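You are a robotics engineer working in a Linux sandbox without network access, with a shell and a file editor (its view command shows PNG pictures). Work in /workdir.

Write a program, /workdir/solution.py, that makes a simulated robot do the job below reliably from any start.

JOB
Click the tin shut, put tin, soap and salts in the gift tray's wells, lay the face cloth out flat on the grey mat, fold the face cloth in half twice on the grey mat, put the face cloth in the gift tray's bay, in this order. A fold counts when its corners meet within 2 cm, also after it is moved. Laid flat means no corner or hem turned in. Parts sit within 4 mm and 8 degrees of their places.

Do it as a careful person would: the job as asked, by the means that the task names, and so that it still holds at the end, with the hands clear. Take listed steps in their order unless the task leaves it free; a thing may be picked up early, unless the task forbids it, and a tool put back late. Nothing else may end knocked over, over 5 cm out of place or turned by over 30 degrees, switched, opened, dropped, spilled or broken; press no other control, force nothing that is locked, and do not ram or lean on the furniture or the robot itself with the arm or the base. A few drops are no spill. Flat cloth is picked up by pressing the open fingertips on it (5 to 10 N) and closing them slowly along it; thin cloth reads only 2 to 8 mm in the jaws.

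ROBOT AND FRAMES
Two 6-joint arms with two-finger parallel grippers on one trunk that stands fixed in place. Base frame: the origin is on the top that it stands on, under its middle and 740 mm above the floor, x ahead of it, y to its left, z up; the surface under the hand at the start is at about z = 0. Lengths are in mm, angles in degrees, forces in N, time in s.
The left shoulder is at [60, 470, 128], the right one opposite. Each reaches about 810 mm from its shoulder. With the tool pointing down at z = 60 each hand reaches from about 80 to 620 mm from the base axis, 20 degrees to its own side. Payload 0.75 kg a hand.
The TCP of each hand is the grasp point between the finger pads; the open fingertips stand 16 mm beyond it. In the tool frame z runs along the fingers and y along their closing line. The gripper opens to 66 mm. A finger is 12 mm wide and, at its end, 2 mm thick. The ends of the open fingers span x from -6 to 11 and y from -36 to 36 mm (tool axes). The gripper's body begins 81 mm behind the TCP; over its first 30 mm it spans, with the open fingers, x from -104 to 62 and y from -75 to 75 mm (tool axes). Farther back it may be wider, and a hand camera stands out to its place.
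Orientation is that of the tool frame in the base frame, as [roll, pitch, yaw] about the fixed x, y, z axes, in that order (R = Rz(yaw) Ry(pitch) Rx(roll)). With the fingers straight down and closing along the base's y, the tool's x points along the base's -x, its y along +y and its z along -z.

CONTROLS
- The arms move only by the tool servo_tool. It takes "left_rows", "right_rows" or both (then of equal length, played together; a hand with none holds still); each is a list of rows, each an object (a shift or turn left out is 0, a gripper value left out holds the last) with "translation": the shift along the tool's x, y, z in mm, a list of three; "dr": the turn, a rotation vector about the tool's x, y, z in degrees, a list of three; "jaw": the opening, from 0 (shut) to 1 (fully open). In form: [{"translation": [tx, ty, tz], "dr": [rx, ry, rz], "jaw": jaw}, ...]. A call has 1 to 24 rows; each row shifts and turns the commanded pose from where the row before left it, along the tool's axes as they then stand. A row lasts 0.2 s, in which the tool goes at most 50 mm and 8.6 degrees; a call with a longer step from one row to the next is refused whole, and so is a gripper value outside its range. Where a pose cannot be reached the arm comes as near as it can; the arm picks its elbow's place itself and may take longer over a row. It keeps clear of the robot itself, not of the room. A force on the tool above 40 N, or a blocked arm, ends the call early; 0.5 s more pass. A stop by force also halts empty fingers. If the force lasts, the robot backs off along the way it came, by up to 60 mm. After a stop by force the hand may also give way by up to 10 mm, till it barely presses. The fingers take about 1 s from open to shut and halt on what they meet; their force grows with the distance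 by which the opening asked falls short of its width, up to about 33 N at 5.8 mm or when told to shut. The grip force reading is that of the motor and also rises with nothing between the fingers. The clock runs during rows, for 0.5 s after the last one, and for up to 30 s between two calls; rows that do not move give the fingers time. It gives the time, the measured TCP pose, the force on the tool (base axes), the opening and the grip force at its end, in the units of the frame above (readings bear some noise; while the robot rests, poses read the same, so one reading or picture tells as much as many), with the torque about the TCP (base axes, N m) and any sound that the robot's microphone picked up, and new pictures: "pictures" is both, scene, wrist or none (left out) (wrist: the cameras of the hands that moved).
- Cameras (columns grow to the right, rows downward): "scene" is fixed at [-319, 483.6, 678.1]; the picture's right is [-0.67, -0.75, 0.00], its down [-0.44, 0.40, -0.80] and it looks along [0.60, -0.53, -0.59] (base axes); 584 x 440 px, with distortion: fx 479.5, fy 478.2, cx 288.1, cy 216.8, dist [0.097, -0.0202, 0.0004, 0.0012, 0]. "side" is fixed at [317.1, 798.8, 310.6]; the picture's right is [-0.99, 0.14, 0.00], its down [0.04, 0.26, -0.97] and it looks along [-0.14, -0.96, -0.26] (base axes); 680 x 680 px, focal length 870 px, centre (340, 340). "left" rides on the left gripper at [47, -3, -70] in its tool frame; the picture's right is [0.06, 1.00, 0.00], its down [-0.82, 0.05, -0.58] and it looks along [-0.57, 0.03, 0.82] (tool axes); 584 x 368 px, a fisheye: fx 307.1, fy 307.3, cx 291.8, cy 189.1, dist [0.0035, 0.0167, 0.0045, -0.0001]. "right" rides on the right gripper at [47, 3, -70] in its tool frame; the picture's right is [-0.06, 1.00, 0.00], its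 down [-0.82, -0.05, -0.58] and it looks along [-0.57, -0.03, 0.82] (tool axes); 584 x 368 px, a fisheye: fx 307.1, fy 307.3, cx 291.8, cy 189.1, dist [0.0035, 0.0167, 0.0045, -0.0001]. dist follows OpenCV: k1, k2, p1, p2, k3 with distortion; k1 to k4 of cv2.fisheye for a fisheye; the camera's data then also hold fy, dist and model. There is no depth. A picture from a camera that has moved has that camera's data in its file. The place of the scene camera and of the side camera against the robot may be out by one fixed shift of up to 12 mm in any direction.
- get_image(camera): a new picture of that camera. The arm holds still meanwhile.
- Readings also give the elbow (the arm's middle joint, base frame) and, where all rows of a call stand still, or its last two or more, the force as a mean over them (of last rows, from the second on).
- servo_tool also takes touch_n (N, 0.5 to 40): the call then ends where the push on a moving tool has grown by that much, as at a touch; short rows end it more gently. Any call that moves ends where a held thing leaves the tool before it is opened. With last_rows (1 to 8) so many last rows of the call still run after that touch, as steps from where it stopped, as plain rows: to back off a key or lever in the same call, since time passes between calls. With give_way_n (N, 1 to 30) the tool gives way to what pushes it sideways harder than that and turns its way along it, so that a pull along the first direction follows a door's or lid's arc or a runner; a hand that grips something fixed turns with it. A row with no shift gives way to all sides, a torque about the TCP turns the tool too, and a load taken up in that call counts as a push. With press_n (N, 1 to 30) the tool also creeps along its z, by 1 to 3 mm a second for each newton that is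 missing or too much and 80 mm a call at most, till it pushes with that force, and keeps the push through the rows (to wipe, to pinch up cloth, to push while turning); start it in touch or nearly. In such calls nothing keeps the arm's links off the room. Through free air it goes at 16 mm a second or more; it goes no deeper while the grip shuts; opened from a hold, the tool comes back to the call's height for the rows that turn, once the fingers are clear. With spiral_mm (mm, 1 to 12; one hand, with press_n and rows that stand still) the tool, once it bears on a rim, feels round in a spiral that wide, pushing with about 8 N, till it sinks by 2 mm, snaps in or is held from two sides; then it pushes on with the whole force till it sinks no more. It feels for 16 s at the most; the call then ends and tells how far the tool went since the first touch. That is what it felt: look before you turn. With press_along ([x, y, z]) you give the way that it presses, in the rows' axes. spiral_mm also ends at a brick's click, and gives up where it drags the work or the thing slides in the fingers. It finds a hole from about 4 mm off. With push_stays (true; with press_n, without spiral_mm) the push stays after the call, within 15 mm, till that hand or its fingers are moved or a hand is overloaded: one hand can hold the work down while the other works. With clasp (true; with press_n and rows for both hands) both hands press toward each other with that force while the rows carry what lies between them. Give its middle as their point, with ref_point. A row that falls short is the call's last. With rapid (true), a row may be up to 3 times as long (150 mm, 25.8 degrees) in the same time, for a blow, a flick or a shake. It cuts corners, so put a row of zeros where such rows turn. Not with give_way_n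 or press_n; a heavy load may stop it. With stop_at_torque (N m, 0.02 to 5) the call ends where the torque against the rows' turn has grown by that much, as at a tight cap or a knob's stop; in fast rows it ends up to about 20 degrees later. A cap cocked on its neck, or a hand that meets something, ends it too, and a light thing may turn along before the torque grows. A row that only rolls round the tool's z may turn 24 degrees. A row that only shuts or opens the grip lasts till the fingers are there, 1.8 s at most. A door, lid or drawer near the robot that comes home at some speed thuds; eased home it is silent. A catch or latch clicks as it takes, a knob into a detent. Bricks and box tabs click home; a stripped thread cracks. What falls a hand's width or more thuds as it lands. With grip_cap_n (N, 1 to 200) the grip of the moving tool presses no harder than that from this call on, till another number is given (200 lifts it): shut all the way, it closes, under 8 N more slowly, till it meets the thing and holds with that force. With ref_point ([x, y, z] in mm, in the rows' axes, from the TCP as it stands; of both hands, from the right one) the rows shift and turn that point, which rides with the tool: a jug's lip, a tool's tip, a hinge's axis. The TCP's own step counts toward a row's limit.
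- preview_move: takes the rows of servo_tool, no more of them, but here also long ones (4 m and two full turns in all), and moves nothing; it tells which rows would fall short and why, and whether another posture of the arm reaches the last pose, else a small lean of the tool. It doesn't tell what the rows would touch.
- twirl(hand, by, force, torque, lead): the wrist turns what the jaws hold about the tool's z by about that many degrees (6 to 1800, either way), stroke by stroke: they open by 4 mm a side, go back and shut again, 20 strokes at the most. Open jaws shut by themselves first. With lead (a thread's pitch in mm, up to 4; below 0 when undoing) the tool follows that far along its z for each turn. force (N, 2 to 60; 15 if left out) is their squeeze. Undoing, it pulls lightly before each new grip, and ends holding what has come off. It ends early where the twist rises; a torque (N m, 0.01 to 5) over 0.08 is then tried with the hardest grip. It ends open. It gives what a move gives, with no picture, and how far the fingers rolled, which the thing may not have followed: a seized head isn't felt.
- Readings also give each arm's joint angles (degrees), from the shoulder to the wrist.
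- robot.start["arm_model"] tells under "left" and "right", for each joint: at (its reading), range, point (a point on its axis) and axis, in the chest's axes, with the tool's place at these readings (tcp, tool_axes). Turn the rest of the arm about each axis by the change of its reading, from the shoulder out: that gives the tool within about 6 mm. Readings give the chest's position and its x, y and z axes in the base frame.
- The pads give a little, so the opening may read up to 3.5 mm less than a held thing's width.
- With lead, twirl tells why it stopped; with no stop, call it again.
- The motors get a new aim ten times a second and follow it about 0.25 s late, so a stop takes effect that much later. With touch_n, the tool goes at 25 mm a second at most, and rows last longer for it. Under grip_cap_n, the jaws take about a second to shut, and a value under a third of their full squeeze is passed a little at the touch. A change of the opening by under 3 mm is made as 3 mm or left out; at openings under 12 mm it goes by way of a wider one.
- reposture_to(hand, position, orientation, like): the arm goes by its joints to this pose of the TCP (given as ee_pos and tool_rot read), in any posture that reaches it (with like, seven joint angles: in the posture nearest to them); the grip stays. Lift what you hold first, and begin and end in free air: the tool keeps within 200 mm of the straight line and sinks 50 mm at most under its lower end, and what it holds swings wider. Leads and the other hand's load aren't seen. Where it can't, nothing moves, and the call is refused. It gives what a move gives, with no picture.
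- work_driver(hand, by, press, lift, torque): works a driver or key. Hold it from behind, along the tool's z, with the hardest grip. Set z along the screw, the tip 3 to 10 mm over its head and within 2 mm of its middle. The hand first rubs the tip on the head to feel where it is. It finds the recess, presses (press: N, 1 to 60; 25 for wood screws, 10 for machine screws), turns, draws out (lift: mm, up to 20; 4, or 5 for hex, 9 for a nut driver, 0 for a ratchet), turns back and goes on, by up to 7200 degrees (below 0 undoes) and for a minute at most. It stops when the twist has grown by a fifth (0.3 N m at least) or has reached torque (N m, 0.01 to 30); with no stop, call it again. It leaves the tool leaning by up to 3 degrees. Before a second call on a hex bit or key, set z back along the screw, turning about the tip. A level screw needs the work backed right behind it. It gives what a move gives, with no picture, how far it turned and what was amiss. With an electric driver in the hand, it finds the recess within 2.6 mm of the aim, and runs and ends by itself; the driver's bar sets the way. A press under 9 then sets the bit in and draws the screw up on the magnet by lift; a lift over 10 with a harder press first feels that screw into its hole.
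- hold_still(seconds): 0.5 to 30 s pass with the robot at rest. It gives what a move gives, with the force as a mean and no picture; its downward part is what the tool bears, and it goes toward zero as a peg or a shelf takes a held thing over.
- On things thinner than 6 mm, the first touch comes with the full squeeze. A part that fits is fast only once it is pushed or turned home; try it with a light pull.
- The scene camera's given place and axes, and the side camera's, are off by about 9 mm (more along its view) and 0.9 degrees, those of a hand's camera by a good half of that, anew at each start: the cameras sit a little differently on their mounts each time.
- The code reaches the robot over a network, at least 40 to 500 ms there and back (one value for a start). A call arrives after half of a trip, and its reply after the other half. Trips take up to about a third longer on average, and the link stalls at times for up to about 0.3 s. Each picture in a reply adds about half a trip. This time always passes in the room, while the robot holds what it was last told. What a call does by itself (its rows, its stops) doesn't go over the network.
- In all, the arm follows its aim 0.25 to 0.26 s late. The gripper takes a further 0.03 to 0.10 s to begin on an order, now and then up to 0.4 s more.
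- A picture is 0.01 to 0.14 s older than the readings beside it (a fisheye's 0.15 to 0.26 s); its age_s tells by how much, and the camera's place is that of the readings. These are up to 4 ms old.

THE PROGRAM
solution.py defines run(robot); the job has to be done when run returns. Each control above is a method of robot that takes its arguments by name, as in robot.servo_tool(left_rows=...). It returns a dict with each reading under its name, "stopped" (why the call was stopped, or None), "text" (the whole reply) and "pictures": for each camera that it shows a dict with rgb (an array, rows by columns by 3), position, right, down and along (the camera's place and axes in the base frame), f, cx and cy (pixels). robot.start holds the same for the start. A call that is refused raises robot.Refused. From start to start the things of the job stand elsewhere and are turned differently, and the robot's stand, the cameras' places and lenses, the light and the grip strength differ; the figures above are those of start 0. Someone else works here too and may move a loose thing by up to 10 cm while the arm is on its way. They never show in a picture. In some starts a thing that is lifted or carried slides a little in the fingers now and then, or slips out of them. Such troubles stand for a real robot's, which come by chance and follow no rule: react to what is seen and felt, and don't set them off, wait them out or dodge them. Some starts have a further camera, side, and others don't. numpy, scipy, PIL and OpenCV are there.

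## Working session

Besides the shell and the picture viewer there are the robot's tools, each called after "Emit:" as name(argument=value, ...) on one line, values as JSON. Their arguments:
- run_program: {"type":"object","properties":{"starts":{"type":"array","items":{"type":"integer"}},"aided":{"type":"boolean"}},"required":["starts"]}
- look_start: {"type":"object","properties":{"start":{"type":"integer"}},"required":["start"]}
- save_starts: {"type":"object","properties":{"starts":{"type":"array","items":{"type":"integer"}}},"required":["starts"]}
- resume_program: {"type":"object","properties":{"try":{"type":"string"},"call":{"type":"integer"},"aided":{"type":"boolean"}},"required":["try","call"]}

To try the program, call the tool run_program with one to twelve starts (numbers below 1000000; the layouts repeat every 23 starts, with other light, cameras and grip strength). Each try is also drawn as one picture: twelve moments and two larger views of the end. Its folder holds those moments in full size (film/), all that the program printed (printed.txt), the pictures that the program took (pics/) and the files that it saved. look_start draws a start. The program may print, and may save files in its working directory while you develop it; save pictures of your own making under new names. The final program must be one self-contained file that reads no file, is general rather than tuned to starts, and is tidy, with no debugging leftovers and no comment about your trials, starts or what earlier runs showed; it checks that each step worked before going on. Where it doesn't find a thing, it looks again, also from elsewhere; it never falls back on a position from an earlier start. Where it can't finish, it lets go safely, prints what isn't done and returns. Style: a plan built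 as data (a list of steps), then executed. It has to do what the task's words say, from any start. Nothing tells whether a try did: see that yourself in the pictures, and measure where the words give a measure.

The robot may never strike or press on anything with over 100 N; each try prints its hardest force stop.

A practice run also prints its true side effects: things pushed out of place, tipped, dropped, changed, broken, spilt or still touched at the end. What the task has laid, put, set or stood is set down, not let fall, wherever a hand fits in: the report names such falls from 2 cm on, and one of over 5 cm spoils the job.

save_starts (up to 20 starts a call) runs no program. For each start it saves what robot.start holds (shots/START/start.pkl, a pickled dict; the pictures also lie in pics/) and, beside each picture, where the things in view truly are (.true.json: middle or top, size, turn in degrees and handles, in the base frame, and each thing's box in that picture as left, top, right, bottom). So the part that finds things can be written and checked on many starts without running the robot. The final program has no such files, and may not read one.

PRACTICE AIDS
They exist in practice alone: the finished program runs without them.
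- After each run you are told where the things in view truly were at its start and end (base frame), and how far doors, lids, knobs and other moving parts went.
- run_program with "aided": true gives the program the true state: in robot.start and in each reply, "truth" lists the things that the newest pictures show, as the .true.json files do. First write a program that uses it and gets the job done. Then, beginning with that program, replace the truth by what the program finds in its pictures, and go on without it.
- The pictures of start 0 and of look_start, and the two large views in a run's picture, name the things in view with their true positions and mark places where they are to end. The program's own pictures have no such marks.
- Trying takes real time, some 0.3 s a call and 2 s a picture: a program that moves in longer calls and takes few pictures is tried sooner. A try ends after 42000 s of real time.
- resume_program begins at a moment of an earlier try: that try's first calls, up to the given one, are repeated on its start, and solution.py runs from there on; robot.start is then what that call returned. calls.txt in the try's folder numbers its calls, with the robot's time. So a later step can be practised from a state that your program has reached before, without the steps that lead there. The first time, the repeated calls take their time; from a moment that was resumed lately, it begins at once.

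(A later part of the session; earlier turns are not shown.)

```bash
cd /workdir && cat src/a_base.py src/b_rig.py
```

```text
import copy
import math

import cv2
import numpy as np
from scipy import ndimage
from scipy.optimize import least_squares
from scipy.spatial.transform import Rotation


class Trouble(Exception):
    """A step that could not be done."""


# ---------------------------------------------------------------- geometry

def turn(vector):
    """Rotation matrix of a rotation vector in degrees."""
    return cv2.Rodrigues(np.radians(np.asarray(vector, float)))[0]


def turn_of(matrix):
    return np.degrees(Rotation.from_matrix(matrix).as_rotvec())


def frame(position, rotation=None):
    matrix = np.eye(4)
    matrix[:3, 3] = position
    if rotation is not None:
        matrix[:3, :3] = rotation
    return matrix


def flat_frame(x, y, yaw, z=0.0):
    return frame([x, y, z], turn([0, 0, yaw]))


def nudge(step):
    """The frame of a shift and a rotation vector, six numbers."""
    return frame(step[:3], turn(step[3:]))


def inverse(matrix):
    return frame(-matrix[:3, :3].T @ matrix[:3, 3], matrix[:3, :3].T)


def carry(matrix, points):
    return np.asarray(points, float) @ matrix[:3, :3].T + matrix[:3, 3]


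def raised(points, z):
    points = np.asarray(points, float)[..., :2]
    return np.concatenate([points, np.full(points.shape[:-1] + (1,), float(z))], -1)


def norm(vector):
    return np.linalg.norm(vector, axis=-1)


def unit(vector):
    vector = np.asarray(vector, float)
    return vector / (norm(vector)[..., None] + 1e-12)


def bearing(vector):
    return math.degrees(math.atan2(vector[1], vector[0]))


def heading(angle):
    return np.array([math.cos(math.radians(angle)), math.sin(math.radians(angle))])


def across(vector):
    """The vector turned left by a right angle."""
    vector = np.asarray(vector, float)
    return np.stack([-vector[..., 1], vector[..., 0]], -1)


def wrap(angle, period=360.0):
    return (angle + period / 2) % period - period / 2


def distance_to_leg(point, start, end):
    way = end - start
    return norm(start + way * np.clip((point - start) @ way / (way @ way + 1e-9), 0, 1) - point)


def outside_box(points, centre, size):
    """How far points lie outside a box; below 0 inside it."""
    return (np.abs(points[..., :2] - np.asarray(centre)) - np.asarray(size) / 2).max(-1)


# ---------------------------------------------------------------- cameras

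class Camera:
    """A picture with its lens; `place` takes camera axes to the base frame."""

    def __init__(self, picture):
        axes = np.array([picture["right"], picture["down"], picture["along"]], float).T
        self.rgb = np.asarray(picture["rgb"])
        self.place = frame(picture["position"], Rotation.from_matrix(axes).as_matrix())
        self.focal = np.array([picture["f"], picture.get("fy", picture["f"])], float)
        self.centre = np.array([picture["cx"], picture["cy"]], float)
        self.dist = np.array(picture.get("dist", np.zeros(5)), float)
        self.fisheye = picture.get("model") == "fisheye"

    def _stretch(self, angle):
        k, square = self.dist, angle * angle
        return 1 + square * (k[0] + square * (k[1] + square * (k[2] + square * k[3])))

    def project(self, local):
        """Pixels of points given in camera axes."""
        if self.fisheye:
            radius = np.hypot(local[..., 0], local[..., 1]) + 1e-9
            angle = np.arctan2(radius, local[..., 2])
            flat = local[..., :2] * (angle * self._stretch(angle) / radius)[..., None]
        else:
            k, depth = self.dist, np.maximum(local[..., 2], 1e-3)
            x, y = local[..., 0] / depth, local[..., 1] / depth
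            square = np.minimum(x * x + y * y, 2.0)
            gain = 1 + square * (k[0] + square * (k[1] + square * k[4]))
            flat = np.stack([x * gain + 2 * k[2] * x * y + k[3] * (square + 2 * x * x),
                             y * gain + k[2] * (square + 2 * y * y) + 2 * k[3] * x * y], -1)
        return flat * self.focal + self.centre

    def pixels(self, points):
        return self.project(carry(inverse(self.place), points))

    def rays(self, pixels):
        """Unit rays of pixels, in camera axes."""
        pixels = np.asarray(pixels, float)
        flat = (pixels - self.centre) / self.focal
        if self.fisheye:
            radius = norm(flat) + 1e-9
            angle = radius
            for _ in range(8):
                angle = radius / self._stretch(angle)
            return np.concatenate([flat * (np.sin(angle) / radius)[..., None], np.cos(angle)[..., None]], -1)
        rays = raised(flat, 1)
        for _ in range(6):
            rays[..., :2] += (pixels - self.project(rays)) / self.focal
        return unit(rays)

    def on_plane(self, pixels, z):
        """Where the pixels' rays meet the level plane at height z."""
        rays = self.rays(pixels) @ self.place[:3, :3].T
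        return self.place[:3, 3] + rays * ((z - self.place[2, 3]) / np.minimum(rays[..., 2], -1e-3))[..., None]


# ---------------------------------------------------------------- arms

DOWN = np.diag([-1.0, 1.0, -1.0])
TIP = np.array([3.5, 0.0, 15.5])
FULL_GAP = 66.0
JOINTS = [0, 1, 3, 4, 5, 6]
JOINT_LAG = np.array([0.1, 0.52, 0.35, 0.07, 0.1, 0.06])


def stance(point, z, yaw, lean=(0.0, 0.0)):
    """A hand's pose: the point between the fingertips, the way its camera faces, and
    the level vector (degrees) by which the fingers point away from straight down."""
    return np.array([point[0], point[1], z, yaw, lean[0], lean[1]], float)


def tool_frame(pose):
    rotation = turn([pose[5], -pose[4], 0]) @ turn([0, 0, pose[3]]) @ DOWN
    return frame(pose[:3] - rotation @ TIP, rotation)


def stance_of(tool, near):
    """The pose of a tool frame, with the equivalent of its yaw that is nearest to `near`."""
    fingers = tool[:3, 2]
    lean = unit(fingers[:2]) * math.degrees(math.atan2(norm(fingers[:2]), -fingers[2]))
    upright = turn([lean[1], -lean[0], 0]).T @ tool[:3, :3]
    tip = carry(tool, TIP)
    return stance(tip, tip[2], near + wrap(bearing(-upright[:, 0]) - near), lean)


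def swung(pose, lean):
    """The pose with the fingers swung about their tips by a further lean."""
    rotation = turn([lean[1], -lean[0], 0]) @ tool_frame(pose)[:3, :3]
    return stance_of(frame(pose[:3] - rotation @ TIP, rotation), pose[3])


def shifted(pose, shift=(0.0, 0.0), up=0.0):
    return pose + np.array([shift[0], shift[1], up, 0, 0, 0])


class Arm:
    """One arm's kinematics, its readings and the joint offsets found by calibration."""

    def __init__(self, side, start):
        model = start["arm_model"][side]
        chest = frame(start["chest position"], np.array(start["chest axes"], float).T)
        self.side = side
        self.zero = np.array(model["at"], float)[JOINTS]
        self.limits = np.array(model["range"], float)[JOINTS]
        self.points = carry(chest, np.array(model["point"])[JOINTS])
        self.axes = unit(np.array(model["axis"], float)[JOINTS]) @ chest[:3, :3].T
        self.home = chest @ frame(model["tcp"], Rotation.from_matrix(np.array(model["tool_axes"]).T).as_matrix())
        self.base = self.points[0, :2]
        self.span = norm(self.points[2] - self.points[1]) + norm(self.points[4] - self.points[2])
        self.hand_length = norm(self.home[:3, 3] - self.points[4])
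        self.offsets = np.zeros(6)
        self.update(start)
        self.given_mount = inverse(self.read) @ Camera(start["pictures"][side]).place
        self.mount = self.given_mount
        self.goal = self.pose()
        self.aimed, self.drift = self.joints, np.zeros(6)

    def update(self, reply):
        side = self.side
        rotation = Rotation.from_euler("xyz", reply[side + "_tool_rot"], degrees=True).as_matrix()
        self.read = frame(reply[side + "_ee_pos"], rotation)
        self.joints = np.array(reply[side + "_joint angles"], float)[JOINTS]
        self.force = np.array(reply[side + "_ft_force"], float)
        self.gap = float(reply[side + "_finger_gap"])
        self.grip = float(reply[side + "_grasp_force"])

    def chain(self, joints):
        """The tool's frame and each joint's axis and point at these joint angles."""
        moved, axes, points = np.eye(4), [], []
        for axis, point, angle in zip(self.axes, self.points, joints - self.zero):
            axes.append(moved[:3, :3] @ axis)
            points.append(carry(moved, point))
            rotation = turn(axis * angle)
            moved = moved @ frame(point - rotation @ point, rotation)
        return moved @ self.home, np.array(axes), np.array(points)

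    def tool(self, joints):
        return self.chain(joints)[0]

    def solve(self, target, joints):
        """Joint angles for a tool frame, starting from `joints`, and the miss in mm."""
        for _ in range(40):
            now, axes, points = self.chain(joints)
            miss = np.r_[target[:3, 3] - now[:3, 3], 200 * np.radians(turn_of(target[:3, :3] @ now[:3, :3].T))]
            if norm(miss) < 0.02:
                break
            slope = np.r_[np.cross(axes, now[:3, 3] - points).T, 200 * axes.T]
            step = np.degrees(np.linalg.solve(slope.T @ slope + 25 * np.eye(6), slope.T @ miss))
            joints = np.clip(joints + step * min(1.0, 20 / np.abs(step).max()), *self.limits.T)
        return joints, norm(miss)

    def correction(self, joints, offsets=None):
        """Takes a frame on the hand from where it is read to where it truly is."""
        offsets = self.offsets if offsets is None else offsets
        return self.tool(joints + offsets) @ inverse(self.tool(joints))

    def true_tool(self):
        return self.correction(self.joints) @ self.read

    def outward(self, point):
        """Bearing of a point from the arm's base."""
        return bearing(np.asarray(point[:2]) - self.base)

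    def facing(self, point, yaw, period=360.0):
        """The equivalent of `yaw` that turns the wrist least at that point."""
        ahead = self.outward(point)
        return ahead + wrap(yaw - ahead, period)

    def pose(self):
        tool = self.true_tool()
        return stance_of(tool, self.outward(carry(tool, TIP)))

    def posture(self, pose):
        """Joint angles for a pose, elbow up and wrist unflipped, and the miss in mm."""
        joints = self.zero.copy()
        swing = self.outward(pose) - self.outward(self.home[:3, 3])
        joints[0] += swing * self.axes[0, 2]
        joints[5] += (pose[3] - swing - bearing(-self.home[:3, 0])) * self.axes[5, 2]
        return self.solve(tool_frame(pose), np.clip(joints, *self.limits.T))

    def reaches(self, pose):
        """Whether the pose is within reach, with room at the joints' ends."""
        wrist = carry(tool_frame(pose), [0, 0, -self.hand_length])
        if norm(wrist - self.points[1]) > self.span - 12 or abs(pose[3] - self.outward(pose)) > 175:
            return False
        joints, miss = self.posture(pose)
        room = np.minimum(joints - self.limits[:, 0], self.limits[:, 1] - joints)
        return bool(miss < 0.5 and room.min() > 6 and joints[4] > 12)


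# ---------------------------------------------------------------- motion

class Rig:
    """Both arms, moved along paths of true poses."""

    def __init__(self, robot):
        self.robot = robot
        self.left, self.right = Arm("left", robot.start), Arm("right", robot.start)
        self.reply = robot.start
        self.snaps = 0

    def call(self, name, **arguments):
        self.reply = getattr(self.robot, name)(**arguments)
        for arm in (self.left, self.right):
            arm.update(self.reply)
        self.snaps += any("snap" in line or "click" in line
                          for line in self.reply["text"].splitlines() if line.startswith("heard"))
        return self.reply

    def move(self, paths, speed=160.0, rest=1, jaw=None, **options):
        """Play `paths` (arm: list of poses, of equal length) together; True if not stopped."""
        tracks = {arm: [] for arm in paths}
        last = {arm: arm.goal for arm in paths}
        for poses in zip(*paths.values()):
            steps = [pose - last[arm] for arm, pose in zip(paths, poses)]
            count = max(1, *(math.ceil(max(norm(step[:3]) / (0.2 * speed), norm(step[3:]) / 7.0) - 1e-6)
                             for step in steps))
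            for arm, step in zip(paths, steps):
                tracks[arm] += [last[arm] + step * (k + 1) / count for k in range(count)]
                last[arm] = tracks[arm][-1]
        return self.play({arm: track + track[-1:] * rest for arm, track in tracks.items()}, jaw, **options)

    def go(self, arm, *poses, **options):
        return self.move({arm: poses}, **options)

    def lower(self, arm, pose, heights, **options):
        """Come down on a pose by steps; each step mends what the joints' friction left of the last."""
        return all(self.go(arm, shifted(pose, up=height), speed=60, **options) for height in heights)

    def stay(self, arms, count=1, jaw=None, **options):
        """Rows that stand still: to work the jaws, to press, or for a picture."""
        return self.play({arm: [None] * count for arm in arms}, jaw, **options)

    def play(self, tracks, jaw=None, pictures=None, **options):
        length = len(next(iter(tracks.values())))
        for first in range(0, length, 24):
            arguments = dict(options)
            if pictures and first + 24 >= length:
                arguments["pictures"] = pictures
            for arm, track in tracks.items():
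                gaps = jaw.get(arm) if isinstance(jaw, dict) else jaw
                gaps = list(gaps) if np.ndim(gaps) else [gaps]
                gaps = (gaps + gaps[-1:] * length)[first:first + 24]
                arguments[arm.side + "_rows"] = self.rows(arm, track[first:first + 24], gaps)
            reply = self.call("servo_tool", **arguments)
            stopped = reply["stopped"] or ("out of reach" in reply["text"]
                                           and any(norm((arm.pose() - arm.goal)[:3]) > 15 for arm in tracks))
            if stopped or "press_n" in options:
                for arm in tracks:
                    arm.goal = arm.pose()
            if stopped:
                return False
        return True

    @staticmethod
    def rows(arm, track, gaps):
        """Rows that take the arm through true poses (None stands still), leading each joint by its lag."""
        joints, _ = arm.solve(arm.read, arm.joints)
        joints = joints - 0.4 * np.clip(joints - arm.aimed, -0.2, 0.2)
        rows, command = [], arm.tool(joints + arm.drift * JOINT_LAG)
        for pose, gap in zip(track, gaps):
            shift = spin = np.zeros(3)
            if pose is not None:
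                wanted = arm.solve(tool_frame(pose), joints + arm.offsets)[0] - arm.offsets
                arm.drift = np.clip(arm.drift + (wanted - joints) / 0.12, -1, 1)
                joints, arm.aimed, arm.goal = wanted, wanted, pose
                step = inverse(command) @ arm.tool(joints + arm.drift * JOINT_LAG)
                shift, spin = (part * min(1.0, most / (norm(part) + 1e-9))
                               for part, most in ((step[:3, 3], 49.5), (turn_of(step[:3, :3]), 8.5)))
                command = command @ nudge(np.r_[shift, spin])
            rows.append({"translation": shift.tolist(), "dr": spin.tolist()})
            if gap is not None:
                rows[-1]["jaw"] = float(np.clip(gap / FULL_GAP, 0, 1))
        return rows
```

```bash
cd /workdir && cat src/c_edges.py src/d_world.py
```

```text
# ---------------------------------------------------------------- known shapes in pictures

def line_edge(start, end, spacing):
    """Points along a line, each with the normal to its right: rows of x, y, nx, ny."""
    start, end = np.asarray(start, float), np.asarray(end, float)
    count = max(2, round(norm(end - start) / spacing))
    points = start + (end - start) * ((np.arange(count) + 0.5) / count)[:, None]
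    return np.c_[points, np.tile(-across(unit(end - start)), (count, 1))]


def box_corners(centre, size):
    return np.asarray(centre, float) + np.array([[-1, -1], [1, -1], [1, 1], [-1, 1]]) * np.asarray(size) / 2


def box_edge(centre, size, spacing):
    corners = box_corners(centre, size)
    return np.vstack([line_edge(a, b, spacing)[1:-1] for a, b in zip(corners, np.roll(corners, -1, 0))])


def ring_edge(centre, radius, spacing):
    angles = np.linspace(0, 2 * np.pi, round(2 * np.pi * radius / spacing), endpoint=False)
    normals = np.c_[np.cos(angles), np.sin(angles)]
    return np.c_[np.asarray(centre) + radius * normals, normals]


def brightness(rgb):
    return 100 * np.log(rgb[..., :2].astype(np.float32).mean(2) + 15)


def warmth(rgb):
    rgb = rgb.astype(np.float32)
    return 300 * (rgb[..., 0] - rgb[..., 2]) / (rgb.sum(2) + 20)


def robot_mask(rgb):
    """The robot's dark parts in a picture."""
    smooth = cv2.GaussianBlur(rgb, (0, 0), 1.2).astype(np.float32)
    top = smooth.max(2)
    dark = (top < 0.4 * np.percentile(top, 90)) & (smooth[..., 0] - smooth[..., 2] < 6 + 0.22 * top)
    return cv2.morphologyEx(dark.astype(np.uint8), cv2.MORPH_OPEN, np.ones((7, 7), np.uint8)) > 0


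def clear_mask(rgb, margin=4, surely=False):
    """Where a picture shows the scene, clear of the robot and of the picture's border."""
    clear = np.pad(~robot_mask(rgb) | surely, 1)
    return ndimage.binary_erosion(clear, np.ones((3, 3)), margin)[1:-1, 1:-1]


def pinkness(rgb):
    """About 0.4 on the face cloth, 0 on grey and below 0 on wood; made up for where red is overexposed."""
    red, green, blue = np.moveaxis(np.log(cv2.GaussianBlur(rgb.astype(np.float32), (0, 0), 0.8) + 8), -1, 0)
    overexposed = np.clip((np.exp(red) - 246) / 12, 0, 1)
    return np.minimum(red - 2 * green + blue, 1.5 * (red - blue)) * (1 + 2 * overexposed)


def cloth_mask(rgb):
    """The face cloth's pixels."""
    pink = (pinkness(rgb) > 0.18) & (rgb[..., 0] > 0.3 * np.percentile(rgb[..., 0], 90))
    return ndimage.binary_opening(pink, np.ones((2, 2)))


def cover(camera, points):
    """The pixels that the convex solid of these points covers."""
    hull = cv2.convexHull(np.round(8 * camera.pixels(points)).astype(np.int32))
    return cv2.fillConvexPoly(np.zeros(camera.rgb.shape[:2], np.uint8), hull, 1, shift=3) > 0


def box_mask(camera, place, size, height, margin):
    """The pixels that a box standing at `place` covers."""
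    corners = box_corners((0, 0), np.asarray(size) + 2 * margin)
    rim = np.vstack([line_edge(a, b, 10) for a, b in zip(corners, np.roll(corners, -1, 0))])
    mask = np.zeros(camera.rgb.shape[:2], np.uint8)
    for z in (0, height):
        cv2.fillPoly(mask, [np.round(camera.pixels(carry(place, raised(rim, z)))).astype(np.int32)], 1)
    return mask > 0


def sample(image, pixels, order=1):
    return ndimage.map_coordinates(image, [pixels[..., 1], pixels[..., 0]], order=order)


def feel_edges(signal, clear, pixels, normals, reach):
    """For each pixel the steepest rise of the signal along its normal: the place and a weight."""
    steps = np.arange(-reach - 1, reach + 1.01, 0.5)
    line = pixels[:, None] + steps[None, :, None] * normals[:, None]
    values = np.mean([sample(signal, line + side * across(normals)[:, None]) for side in (-1.5, 0, 1.5)], 0)
    rise = (values[:, 2:] - values[:, :-2]) * sample(clear.astype(np.uint8), line, 0)[:, 1:-1]
    best, index = rise[:, 1:-1].argmax(1) + 1, np.arange(len(pixels))
    before, peak, after = (rise[index, best + k] for k in (-1, 0, 1))
    good = (peak >= np.maximum(before, after)) & (peak > 1.2) & (before * after > 0)
    offset = steps[best + 1] + 0.25 * np.clip((before - after) / (before - 2 * peak + after - 1e-9), -1, 1)
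    return pixels + offset[:, None] * normals, good * np.clip(peak / 6, 0, 1)


def picture_normals(project, points, normals, tangents):
    """Pixels of edge points and the edges' normals in the picture."""
    pixels = project(points)
    sideways = across(unit(project(points + 0.3 * tangents) - pixels))
    return pixels, sideways * np.sign(((project(points + 0.3 * normals) - pixels) * sideways).sum(1))[:, None]


class Fit:
    """A shape's frame in camera axes, with how sure it is and how much of the shape agreed."""

    def __init__(self, local, information, agreed, share):
        self.local, self.information, self.agreed, self.share = local, information, agreed, share


class Edges:
    """Points on a thing's edges in its own frame; a picture's signal rises along their normals."""

    def __init__(self, points, normals, tangents, signal):
        self.points, self.normals, self.tangents, self.signal = points, normals, tangents, signal

    def fit(self, camera, place, reach=12, clear=None, flat=False):
        """Refine the thing's frame `place` against the picture: freely, or `flat` along the table."""
        signal = cv2.GaussianBlur(self.signal(camera.rgb), (0, 0), 0.7)
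        clear = clear_mask(camera.rgb) if clear is None else clear
        first, step = inverse(camera.place) @ place, np.zeros(6)
        slack = np.array([15, 15, 15, 3, 3, 3]) * reach / 12

        def local(step):
            return first @ flat_frame(step[0], step[1], step[5]) if flat else nudge(step) @ first

        def project(points, step):
            return camera.project(carry(local(step), points))

        for span in [span for span in (24, 12, 12, 8, 5, 3, 2, 2) if span <= reach]:
            pixels, normals = picture_normals(lambda p: project(p, step), self.points, self.normals, self.tangents)
            found, weights = feel_edges(signal, clear, pixels, normals, span)
            solved = least_squares(
                lambda s: np.r_[weights * ((project(self.points, s) - found) * normals).sum(1), s / slack],
                step, loss="cauchy", f_scale=span / 5, max_nfev=15)
            step = solved.x
        misses = np.abs(((project(self.points, step) - found) * normals).sum(1))
        agreed = int(((weights > 0.25) & (misses < 0.7)).sum())
        in_view = sample(clear.astype(np.uint8), pixels, 0).sum()
        return Fit(local(step), solved.jac[:-6].T @ solved.jac[:-6], agreed, agreed / max(in_view, 1))


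def finger_edges(gap):
    """The outlines of both fingers' ends, in the tool frame."""
    points, normals, tangents = [], [], []
    for side in (-1, 1):
        for start, end, normal, shares in (
                ((-1.75, 0, 15.2), (-8.6, 0, -25), (-1, 0, 0), np.linspace(0.12, 1, 12)),
                ((-1.75, 0, 15.2), (8.6, 0, 15.2), (0, 0, 1), np.linspace(0.2, 0.8, 7)),
                ((8.8, -0.5, 15.2), (18.9, 10.4, -25), (1, 0, 0), np.linspace(0.12, 1, 12))):
            start, end = ((np.array(point) + [0, gap / 2, 0]) * [1, side, 1] for point in (start, end))
            points += list(start + (end - start) * shares[:, None])
            normals += [normal] * len(shares)
            tangents += [unit(end - start)] * len(shares)
    return Edges(np.array(points), np.array(normals, float), np.array(tangents),
                 lambda rgb: rgb.max(2).astype(np.float32))


class Outline(Edges):
    """The edges of a flat thing that lies on the table, at height z."""

    def __init__(self, edges, z, signal, period):
        super().__init__(raised(edges, z), raised(edges[:, 2:], 0), raised(across(edges[:, 2:]), 0), signal)
        self.edges, self.z, self.period = edges, z, period

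    def search(self, camera, clear, count=3):
        """The likeliest frames of the thing on the table, from a plan view of the picture."""
        plan = PlanView((250, 0), (900, 1200), 3.0)
        clear = plan.draw(camera, clear.astype(np.float32), self.z) > 0.99
        signal = plan.draw(camera, cv2.GaussianBlur(self.signal(camera.rgb), (0, 0), 0.9), self.z)
        slope = np.stack([cv2.Sobel(signal, cv2.CV_32F, *order) / 8 for order in ((1, 0), (0, 1))], -1)
        slope *= (ndimage.binary_erosion(clear) / np.maximum(norm(slope), 8))[..., None]
        rises = [cv2.GaussianBlur(cv2.dilate(np.maximum(slope @ heading(30 * k).astype(np.float32), 0) ** 3,
                                             np.ones((3, 3))), (0, 0), 1.0) for k in range(12)]
        rises = np.pad([rise - cv2.GaussianBlur(rise, (0, 0), 8) for rise in rises], ((0, 0), (90, 90), (90, 90)))
        rows, columns = clear.shape
        found = []
        for yaw in np.arange(0, self.period, 3.0):
            spin = turn([0, 0, yaw])[:2, :2]
            cells = np.round(self.edges[::2, :2] @ spin.T / plan.cell).astype(int) + 90
            normals = self.edges[::2, 2:] @ spin.T
            bins = np.round(np.degrees(np.arctan2(normals[:, 1], normals[:, 0])) / 30).astype(int) % 12
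            score = sum(rises[k, y:y + rows:2, x:x + columns:2] for k, (x, y) in zip(bins, cells))
            row, column = np.unravel_index(score.argmax(), score.shape)
            found.append((score.max(), *plan.point((2 * column, 2 * row)), yaw))
        chosen = []
        for _, x, y, yaw in sorted(found, reverse=True):
            if all(abs(wrap(yaw - other[2], self.period)) > 12 for other in chosen):
                chosen.append((x, y, yaw))
        return [flat_frame(*best) for best in chosen[:count]]

    def find(self, camera, clear):
        """The best fit anywhere in the picture."""
        return max((self.fit(camera, place, 12, clear) for place in self.search(camera, clear)),
                   key=lambda fit: fit.agreed)

    def trusts(self, fit, part=0.3):
        """Whether the edges in view agree, and are at least that part of the whole outline."""
        return fit.share > 0.62 and fit.agreed > part * len(self.edges)


class PlanView:
    """A grid on the table: columns run along the base's x, rows along its y."""

    def __init__(self, centre, size, cell):
        self.cell = cell
        self.corner = np.asarray(centre[:2], float) - np.asarray(size) / 2
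        columns, rows = (np.arange(round(length / cell)) for length in size)
        self.grid = self.point(np.stack(np.meshgrid(columns, rows), -1))

    def point(self, cells):
        return self.corner + np.asarray(cells, float) * self.cell

    def cells(self, points):
        return (np.asarray(points, float)[..., :2] - self.corner) / self.cell

    def draw(self, camera, image, z):
        pixels = camera.pixels(raised(self.grid, z)).astype(np.float32)
        return cv2.remap(image, pixels[..., 0], pixels[..., 1], cv2.INTER_LINEAR)


TRAY_SIZE, TRAY_TOP, BAY_FLOOR = (220, 300), 24.0, 6.0
BAY_CENTRE, BAY_SIZE = (0, -41), (208, 206)
TIN_WELL, SOAP_WELL, SALTS_WELL = (-67, 106), (7, 106), (76, 106)
MAT_SIZE = (380, 360)

TRAY = Outline(np.vstack([box_edge(BAY_CENTRE, BAY_SIZE, 5), box_edge((0, 0), TRAY_SIZE, 8) * [1, 1, -1, -1],
                          ring_edge(TIN_WELL, 26, 4), box_edge(SOAP_WELL, (43, 63), 4),
                          ring_edge(SALTS_WELL, 13.2, 4)]), TRAY_TOP, brightness, 360)
MAT = Outline(box_edge((0, 0), MAT_SIZE, 6), 0.0, warmth, 180)


# ---------------------------------------------------------------- looking and calibrating

HAND_POINTS = np.array([[x, y, z] for x, y, z in (
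    (3, -36, 12), (3, 36, 12), (3, -50, -45), (3, 50, -45), (25, -75, -85), (25, 75, -85), (-25, -75, -85),
    (-25, 75, -85), (62, 0, -85), (-104, -25, -95), (-104, 25, -95), (-104, 0, -140), (0, 0, -140), (0, 0, -200))])


def room_for_hand(pose, bases):
    """How far a hand at this pose stays from the mast and the arms' bases."""
    points = carry(tool_frame(pose), HAND_POINTS)
    mast = norm(points[:, :2] + np.outer(np.maximum(points[:, 2] - 80, 0), [0.3, 0]))
    room = (mast - np.interp(points[:, 2], [60, 75, 95, 110], [50, 35, 35, 24])).min()
    for base in bases:
        room = min(room, (norm(points[:, :2] - base) - np.where(points[:, 2] < 25, 112, 78)).min())
    return room


def room_between(first, second):
    """How far two hands at these poses stay from each other."""
    way = unit(first[:2] - second[:2])
    near, far = (carry(tool_frame(pose), HAND_POINTS)[:, :2] @ way for pose in (second, first))
    return far.min() - near.max()


class Sighting:
    """A shape seen by a hand's camera, with the arm's readings at that moment."""

    def __init__(self, arm, thing, fit, play):
        self.arm, self.thing, self.local = arm, thing, fit.local
        self.joints, self.read = arm.joints, arm.read
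        spread = 0.36 * np.linalg.inv(fit.information + np.diag([1e-3] * 3 + [1e-2] * 3))
        spread += np.diag(np.repeat(play, 3) ** 2)
        self.whiten = np.linalg.cholesky(np.linalg.inv(spread)).T


class World:
    """Where tray and mat are, and the arms' calibration against them."""

    def __init__(self, rig):
        self.rig = rig
        self.arms = (rig.left, rig.right)
        self.places = {}
        self.sightings = []

    @property
    def tray(self):
        return self.places[TRAY]

    @property
    def mat(self):
        return self.places[MAT]

    def can_stand(self, arm, pose, room=15):
        return room_for_hand(pose, [other.base for other in self.arms]) > room and arm.reaches(pose)

    def headroom(self, pose):
        """How far the hand's body stays above the tray and the filled wells."""
        points = carry(inverse(self.tray) @ tool_frame(pose), HAND_POINTS[2:])
        tops = np.where(outside_box(points, (0, 0), TRAY_SIZE) < 12, TRAY_TOP, 0.0)
        tops[outside_box(points, (0, TIN_WELL[1]), (186, 60)) < 18] = 68
        return (points[:, 2] - tops).min()

    def rest_pose(self, arm):
        """Out of the other arm's way, high over the table."""
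        point = arm.base + [210, -0.1 * arm.base[1]]
        return stance(point, 220, arm.outward(point))

    def park(self, arm, **options):
        rest = self.rest_pose(arm)
        if norm(arm.goal[:3] - rest[:3]) > 5 and not self.travel(arm, rest, **options):
            free = stance(arm.goal[:2] + [60, 0], arm.goal[2] + 80, arm.goal[3])
            if not (self.rig.go(arm, free, speed=80) and self.travel(arm, rest, **options)):
                raise Trouble("the " + arm.side + " arm is held up")

    def within_reach(self, arm, pose):
        """The pose, drawn at its height toward the arm's rest as far as it must be."""
        way = (self.rest_pose(arm) - pose) * [1, 1, 0, 1, 1, 1]
        return next((pose + way * share for share in np.arange(0, 1, 0.04) if arm.reaches(pose + way * share)), pose)

    def travel(self, arm, pose, height=110, speed=220, **options):
        """Go to a pose by way of a safe height."""
        path = []
        if norm(pose[:2] - arm.goal[:2]) > 30:
            first, last = (shifted(end, up=max(height - end[2], 0)) for end in (arm.goal, pose))
            count = math.ceil(max(norm((last - first)[:3]) / 88, norm((last - first)[3:]) / 21))
            shares = np.linspace(0, 1, count + 1)[int(arm.goal[2] >= height):count + int(pose[2] < height)]
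            path = [self.within_reach(arm, first + (last - first) * share) for share in shares]
        return self.rig.go(arm, *path, pose, speed=speed, **options)

    def vantage(self, arm, target, distance, twist, tilt, aim):
        """A pose near the wished one whose camera sees `target` at the angle `aim` from the fingers' line."""
        wishes = sorted(((abs(more) / 30 + abs(lean) / 8 + (1 - near) * 14, more, lean, near)
                         for more in range(-150, 151, 30) for lean in (-16, -8, 0, 8, 16, 32, 48)
                         for near in (1.0, 0.9, 0.8)))
        for _, more, lean, near in wishes:
            yaw = arm.outward(target) + twist + more
            pose = stance((0, 0), 0, yaw, heading(yaw) * (tilt + lean))
            tool = tool_frame(pose)
            sight = tool[:3, :3] @ turn([0, -aim, 0])[:, 2]
            pose[:3] += raised(target, 0) - sight * distance * near - carry(tool, arm.mount[:3, 3])
            if pose[2] > 100 and abs(tilt + lean) < 40 and self.can_stand(arm, pose, 40):
                return pose
        return None

    def camera(self, arm):
        """The arm's newest picture, placed by the calibration."""
        if arm.side not in self.rig.reply["pictures"]:
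            self.rig.stay([arm], 2, pictures="wrist")
        camera = Camera(self.rig.reply["pictures"][arm.side])
        camera.place = arm.true_tool() @ arm.mount
        return camera

    def look(self, arm, target, distance, twist, tilt, aim=30):
        """A picture of the target by that arm's camera, or None if it cannot get there."""
        pose = self.vantage(arm, target, distance, twist, tilt, aim)
        if pose is None:
            return None
        other = self.arms[arm is self.arms[0]]
        if norm(other.goal[:2] - pose[:2]) < 330:
            self.park(other)
        self.travel(arm, pose, rest=2, jaw=FULL_GAP, pictures="wrist")
        return self.camera(arm)

    def clear_for(self, thing, camera):
        """The pixels in which nothing known hides the thing's edges."""
        clear = clear_mask(camera.rgb) & ~ndimage.binary_dilation(cloth_mask(camera.rgb), iterations=4)
        if thing is MAT and TRAY in self.places:
            clear &= ~box_mask(camera, self.tray, TRAY_SIZE, TRAY_TOP, 15)
        return clear

    def level(self, place):
        return flat_frame(place[0, 3], place[1, 3], bearing(place[:, 0]))

    def discover(self, arm, thing, spots, part):
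        """Search the table for a thing, from one spot after another."""
        for spot, twist in spots:
            for _ in range(2):
                camera = self.look(arm, spot, 430, twist, -28)
                if camera is None:
                    break
                fit = thing.find(camera, self.clear_for(thing, camera))
                if thing.trusts(fit, part):
                    self.places[thing] = self.level(camera.place @ fit.local)
                    self.note(arm, thing, fit)
                    return True
                if not thing.trusts(fit, 0.2):
                    break
                spot = (camera.place @ fit.local)[:2, 3]
        return False

    def note(self, arm, thing, fit):
        self.sightings.append(Sighting(arm, thing, fit, (0.1, 0.05) if thing is None else (0.7, 0.15)))
        self.adjust()

    def sight(self, arm, thing, camera):
        """Add the picture's view of a thing that is already known to the calibration."""
        clear = self.clear_for(thing, camera)
        fit = max((thing.fit(camera, self.places[thing], reach, clear) for reach in (8, 24)),
                  key=lambda fit: fit.agreed)
        if thing.trusts(fit, 0.25) and norm((camera.place @ fit.local - self.places[thing])[:3, 3]) < 45:
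            self.note(arm, thing, fit)
            return True
        return False

    def follow_tray(self, camera, hidden=False, search=False):
        """Update the tray's place from a picture; False if the picture does not bear it out."""
        clear = clear_mask(camera.rgb) & ~ndimage.binary_dilation(cloth_mask(camera.rgb) | hidden, iterations=4)
        fits = [TRAY.fit(camera, self.tray, reach, clear, True) for reach in (8, 24)]
        if search and max(fit.share for fit in fits) < 0.5:
            fits += [TRAY.fit(camera, place, 12, clear, True) for place in TRAY.search(camera, clear)]
        for fit in sorted(fits, key=lambda fit: -fit.agreed * fit.share):
            place = self.level(camera.place @ fit.local)
            share, agreed = (0.3, 25) if norm((place - self.tray)[:2, 3]) < 8 else (0.5, 70)
            print("   tray", fit.agreed, "%.2f" % fit.share, (inverse(self.tray) @ place)[:2, 3])  # DEBUG
            if fit.share > share and fit.agreed > agreed:
                self.places[TRAY] = place
                return True
        return False

    def sight_fingers(self, arm, camera):
        """Tie the camera to the fingertips that it sees."""
        fit = finger_edges(arm.gap).fit(camera, camera.place @ inverse(arm.mount), 8, np.ones(camera.rgb.shape[:2]))
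        if fit.share > 0.8:
            self.note(arm, None, fit)

    def adjust(self):
        """Fit joint offsets, camera mounts and the things' places to all sightings."""
        things = list(self.places)
        priors = np.tile([1.0, 0.7, 0.7, 2.5, 2.5, 2.5, 5, 5, 5, 0.5, 0.5, 0.5], 2)

        def unpack(values):
            arms = {arm: (part[:6], arm.given_mount @ nudge(part[6:]))
                    for arm, part in zip(self.arms, values[:24].reshape(2, 12))}
            places = {thing: self.places[thing] @ flat_frame(*part)
                      for thing, part in zip(things, values[24:].reshape(-1, 3))}
            return arms, places

        def misses(values):
            arms, places = unpack(values)
            rows = [values[:24] / priors]
            for seen in self.sightings:
                offsets, mount = arms[seen.arm]
                expected = inverse(mount)
                if seen.thing is not None:
                    expected = expected @ inverse(seen.arm.correction(seen.joints, offsets) @ seen.read)
                    expected = expected @ places[seen.thing]
                miss = expected @ inverse(seen.local)
                rows.append(seen.whiten @ np.r_[miss[:3, 3], turn_of(miss[:3, :3])])
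            return np.concatenate(rows)

        mounts = [inverse(arm.given_mount) @ arm.mount for arm in self.arms]
        values = [np.r_[arm.offsets, mount[:3, 3], turn_of(mount[:3, :3])] for arm, mount in zip(self.arms, mounts)]
        solved = least_squares(misses, np.concatenate(values + [np.zeros(3 * len(things))]),
                               loss="soft_l1", f_scale=2.0, max_nfev=12, ftol=1e-3)
        arms, self.places = unpack(solved.x)
        for arm, (offsets, mount) in arms.items():
            before = arm.pose()
            arm.offsets, arm.mount = offsets, mount
            arm.goal = arm.goal + arm.pose() - before
        print("   adjust", len(self.sightings), "chi %.2f" % np.abs(solved.fun).mean(), np.abs(solved.fun).max().round(1), solved.x[:24], self.tray[:2, 3])  # DEBUG

    def survey(self):
        """Find tray and mat, and calibrate each arm on several views of them."""
        left, right = self.arms
        self.rig.move({arm: [self.rest_pose(arm)] for arm in self.arms}, speed=220, jaw=FULL_GAP)
        if not self.discover(left, TRAY, [((260, 170), 90), ((260, 20), 150), ((200, 280), -150), ((400, 170), 150),
                                          ((150, 120), 150)], 0.45):
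            raise Trouble("the gift tray was not found")
        for distance, twist, tilt in ((350, 150, -25), (260, 60, -5), (240, -30, 0), (330, -130, -15)):
            camera = self.look(left, self.tray[:2, 3], distance, twist, tilt)
            if camera is not None and self.sight(left, TRAY, camera) and tilt >= -5:
                camera.place = left.true_tool() @ left.mount
                self.sight_fingers(left, camera)
        if not self.discover(right, MAT, [((190, -170), -150), ((190, -170), 150), ((300, -250), -150),
                                          ((250, -50), -150), ((250, -350), 150)], 0.5):
            raise Trouble("the grey mat was not found")
        between = (self.tray[:2, 3] + self.mat[:2, 3]) / 2
        for arm, target, distance, twist, tilt in (
                (right, self.mat[:2, 3], 370, -60, -20), (right, between, 350, 0, 10),
                (right, self.mat[:2, 3], 400, 60, -20), (right, self.mat[:2, 3], 310, 150, -5),
                (left, between, 380, -150, -35), (left, self.mat[:2, 3], 370, 0, 12)):
            camera = self.look(arm, target, distance, twist, tilt)
            for thing in (MAT, TRAY) if camera is not None else ():
                self.sight(arm, thing, camera)
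                camera.place = arm.true_tool() @ arm.mount
            if camera is not None and arm is right and tilt >= -5:
                self.sight_fingers(arm, camera)
```

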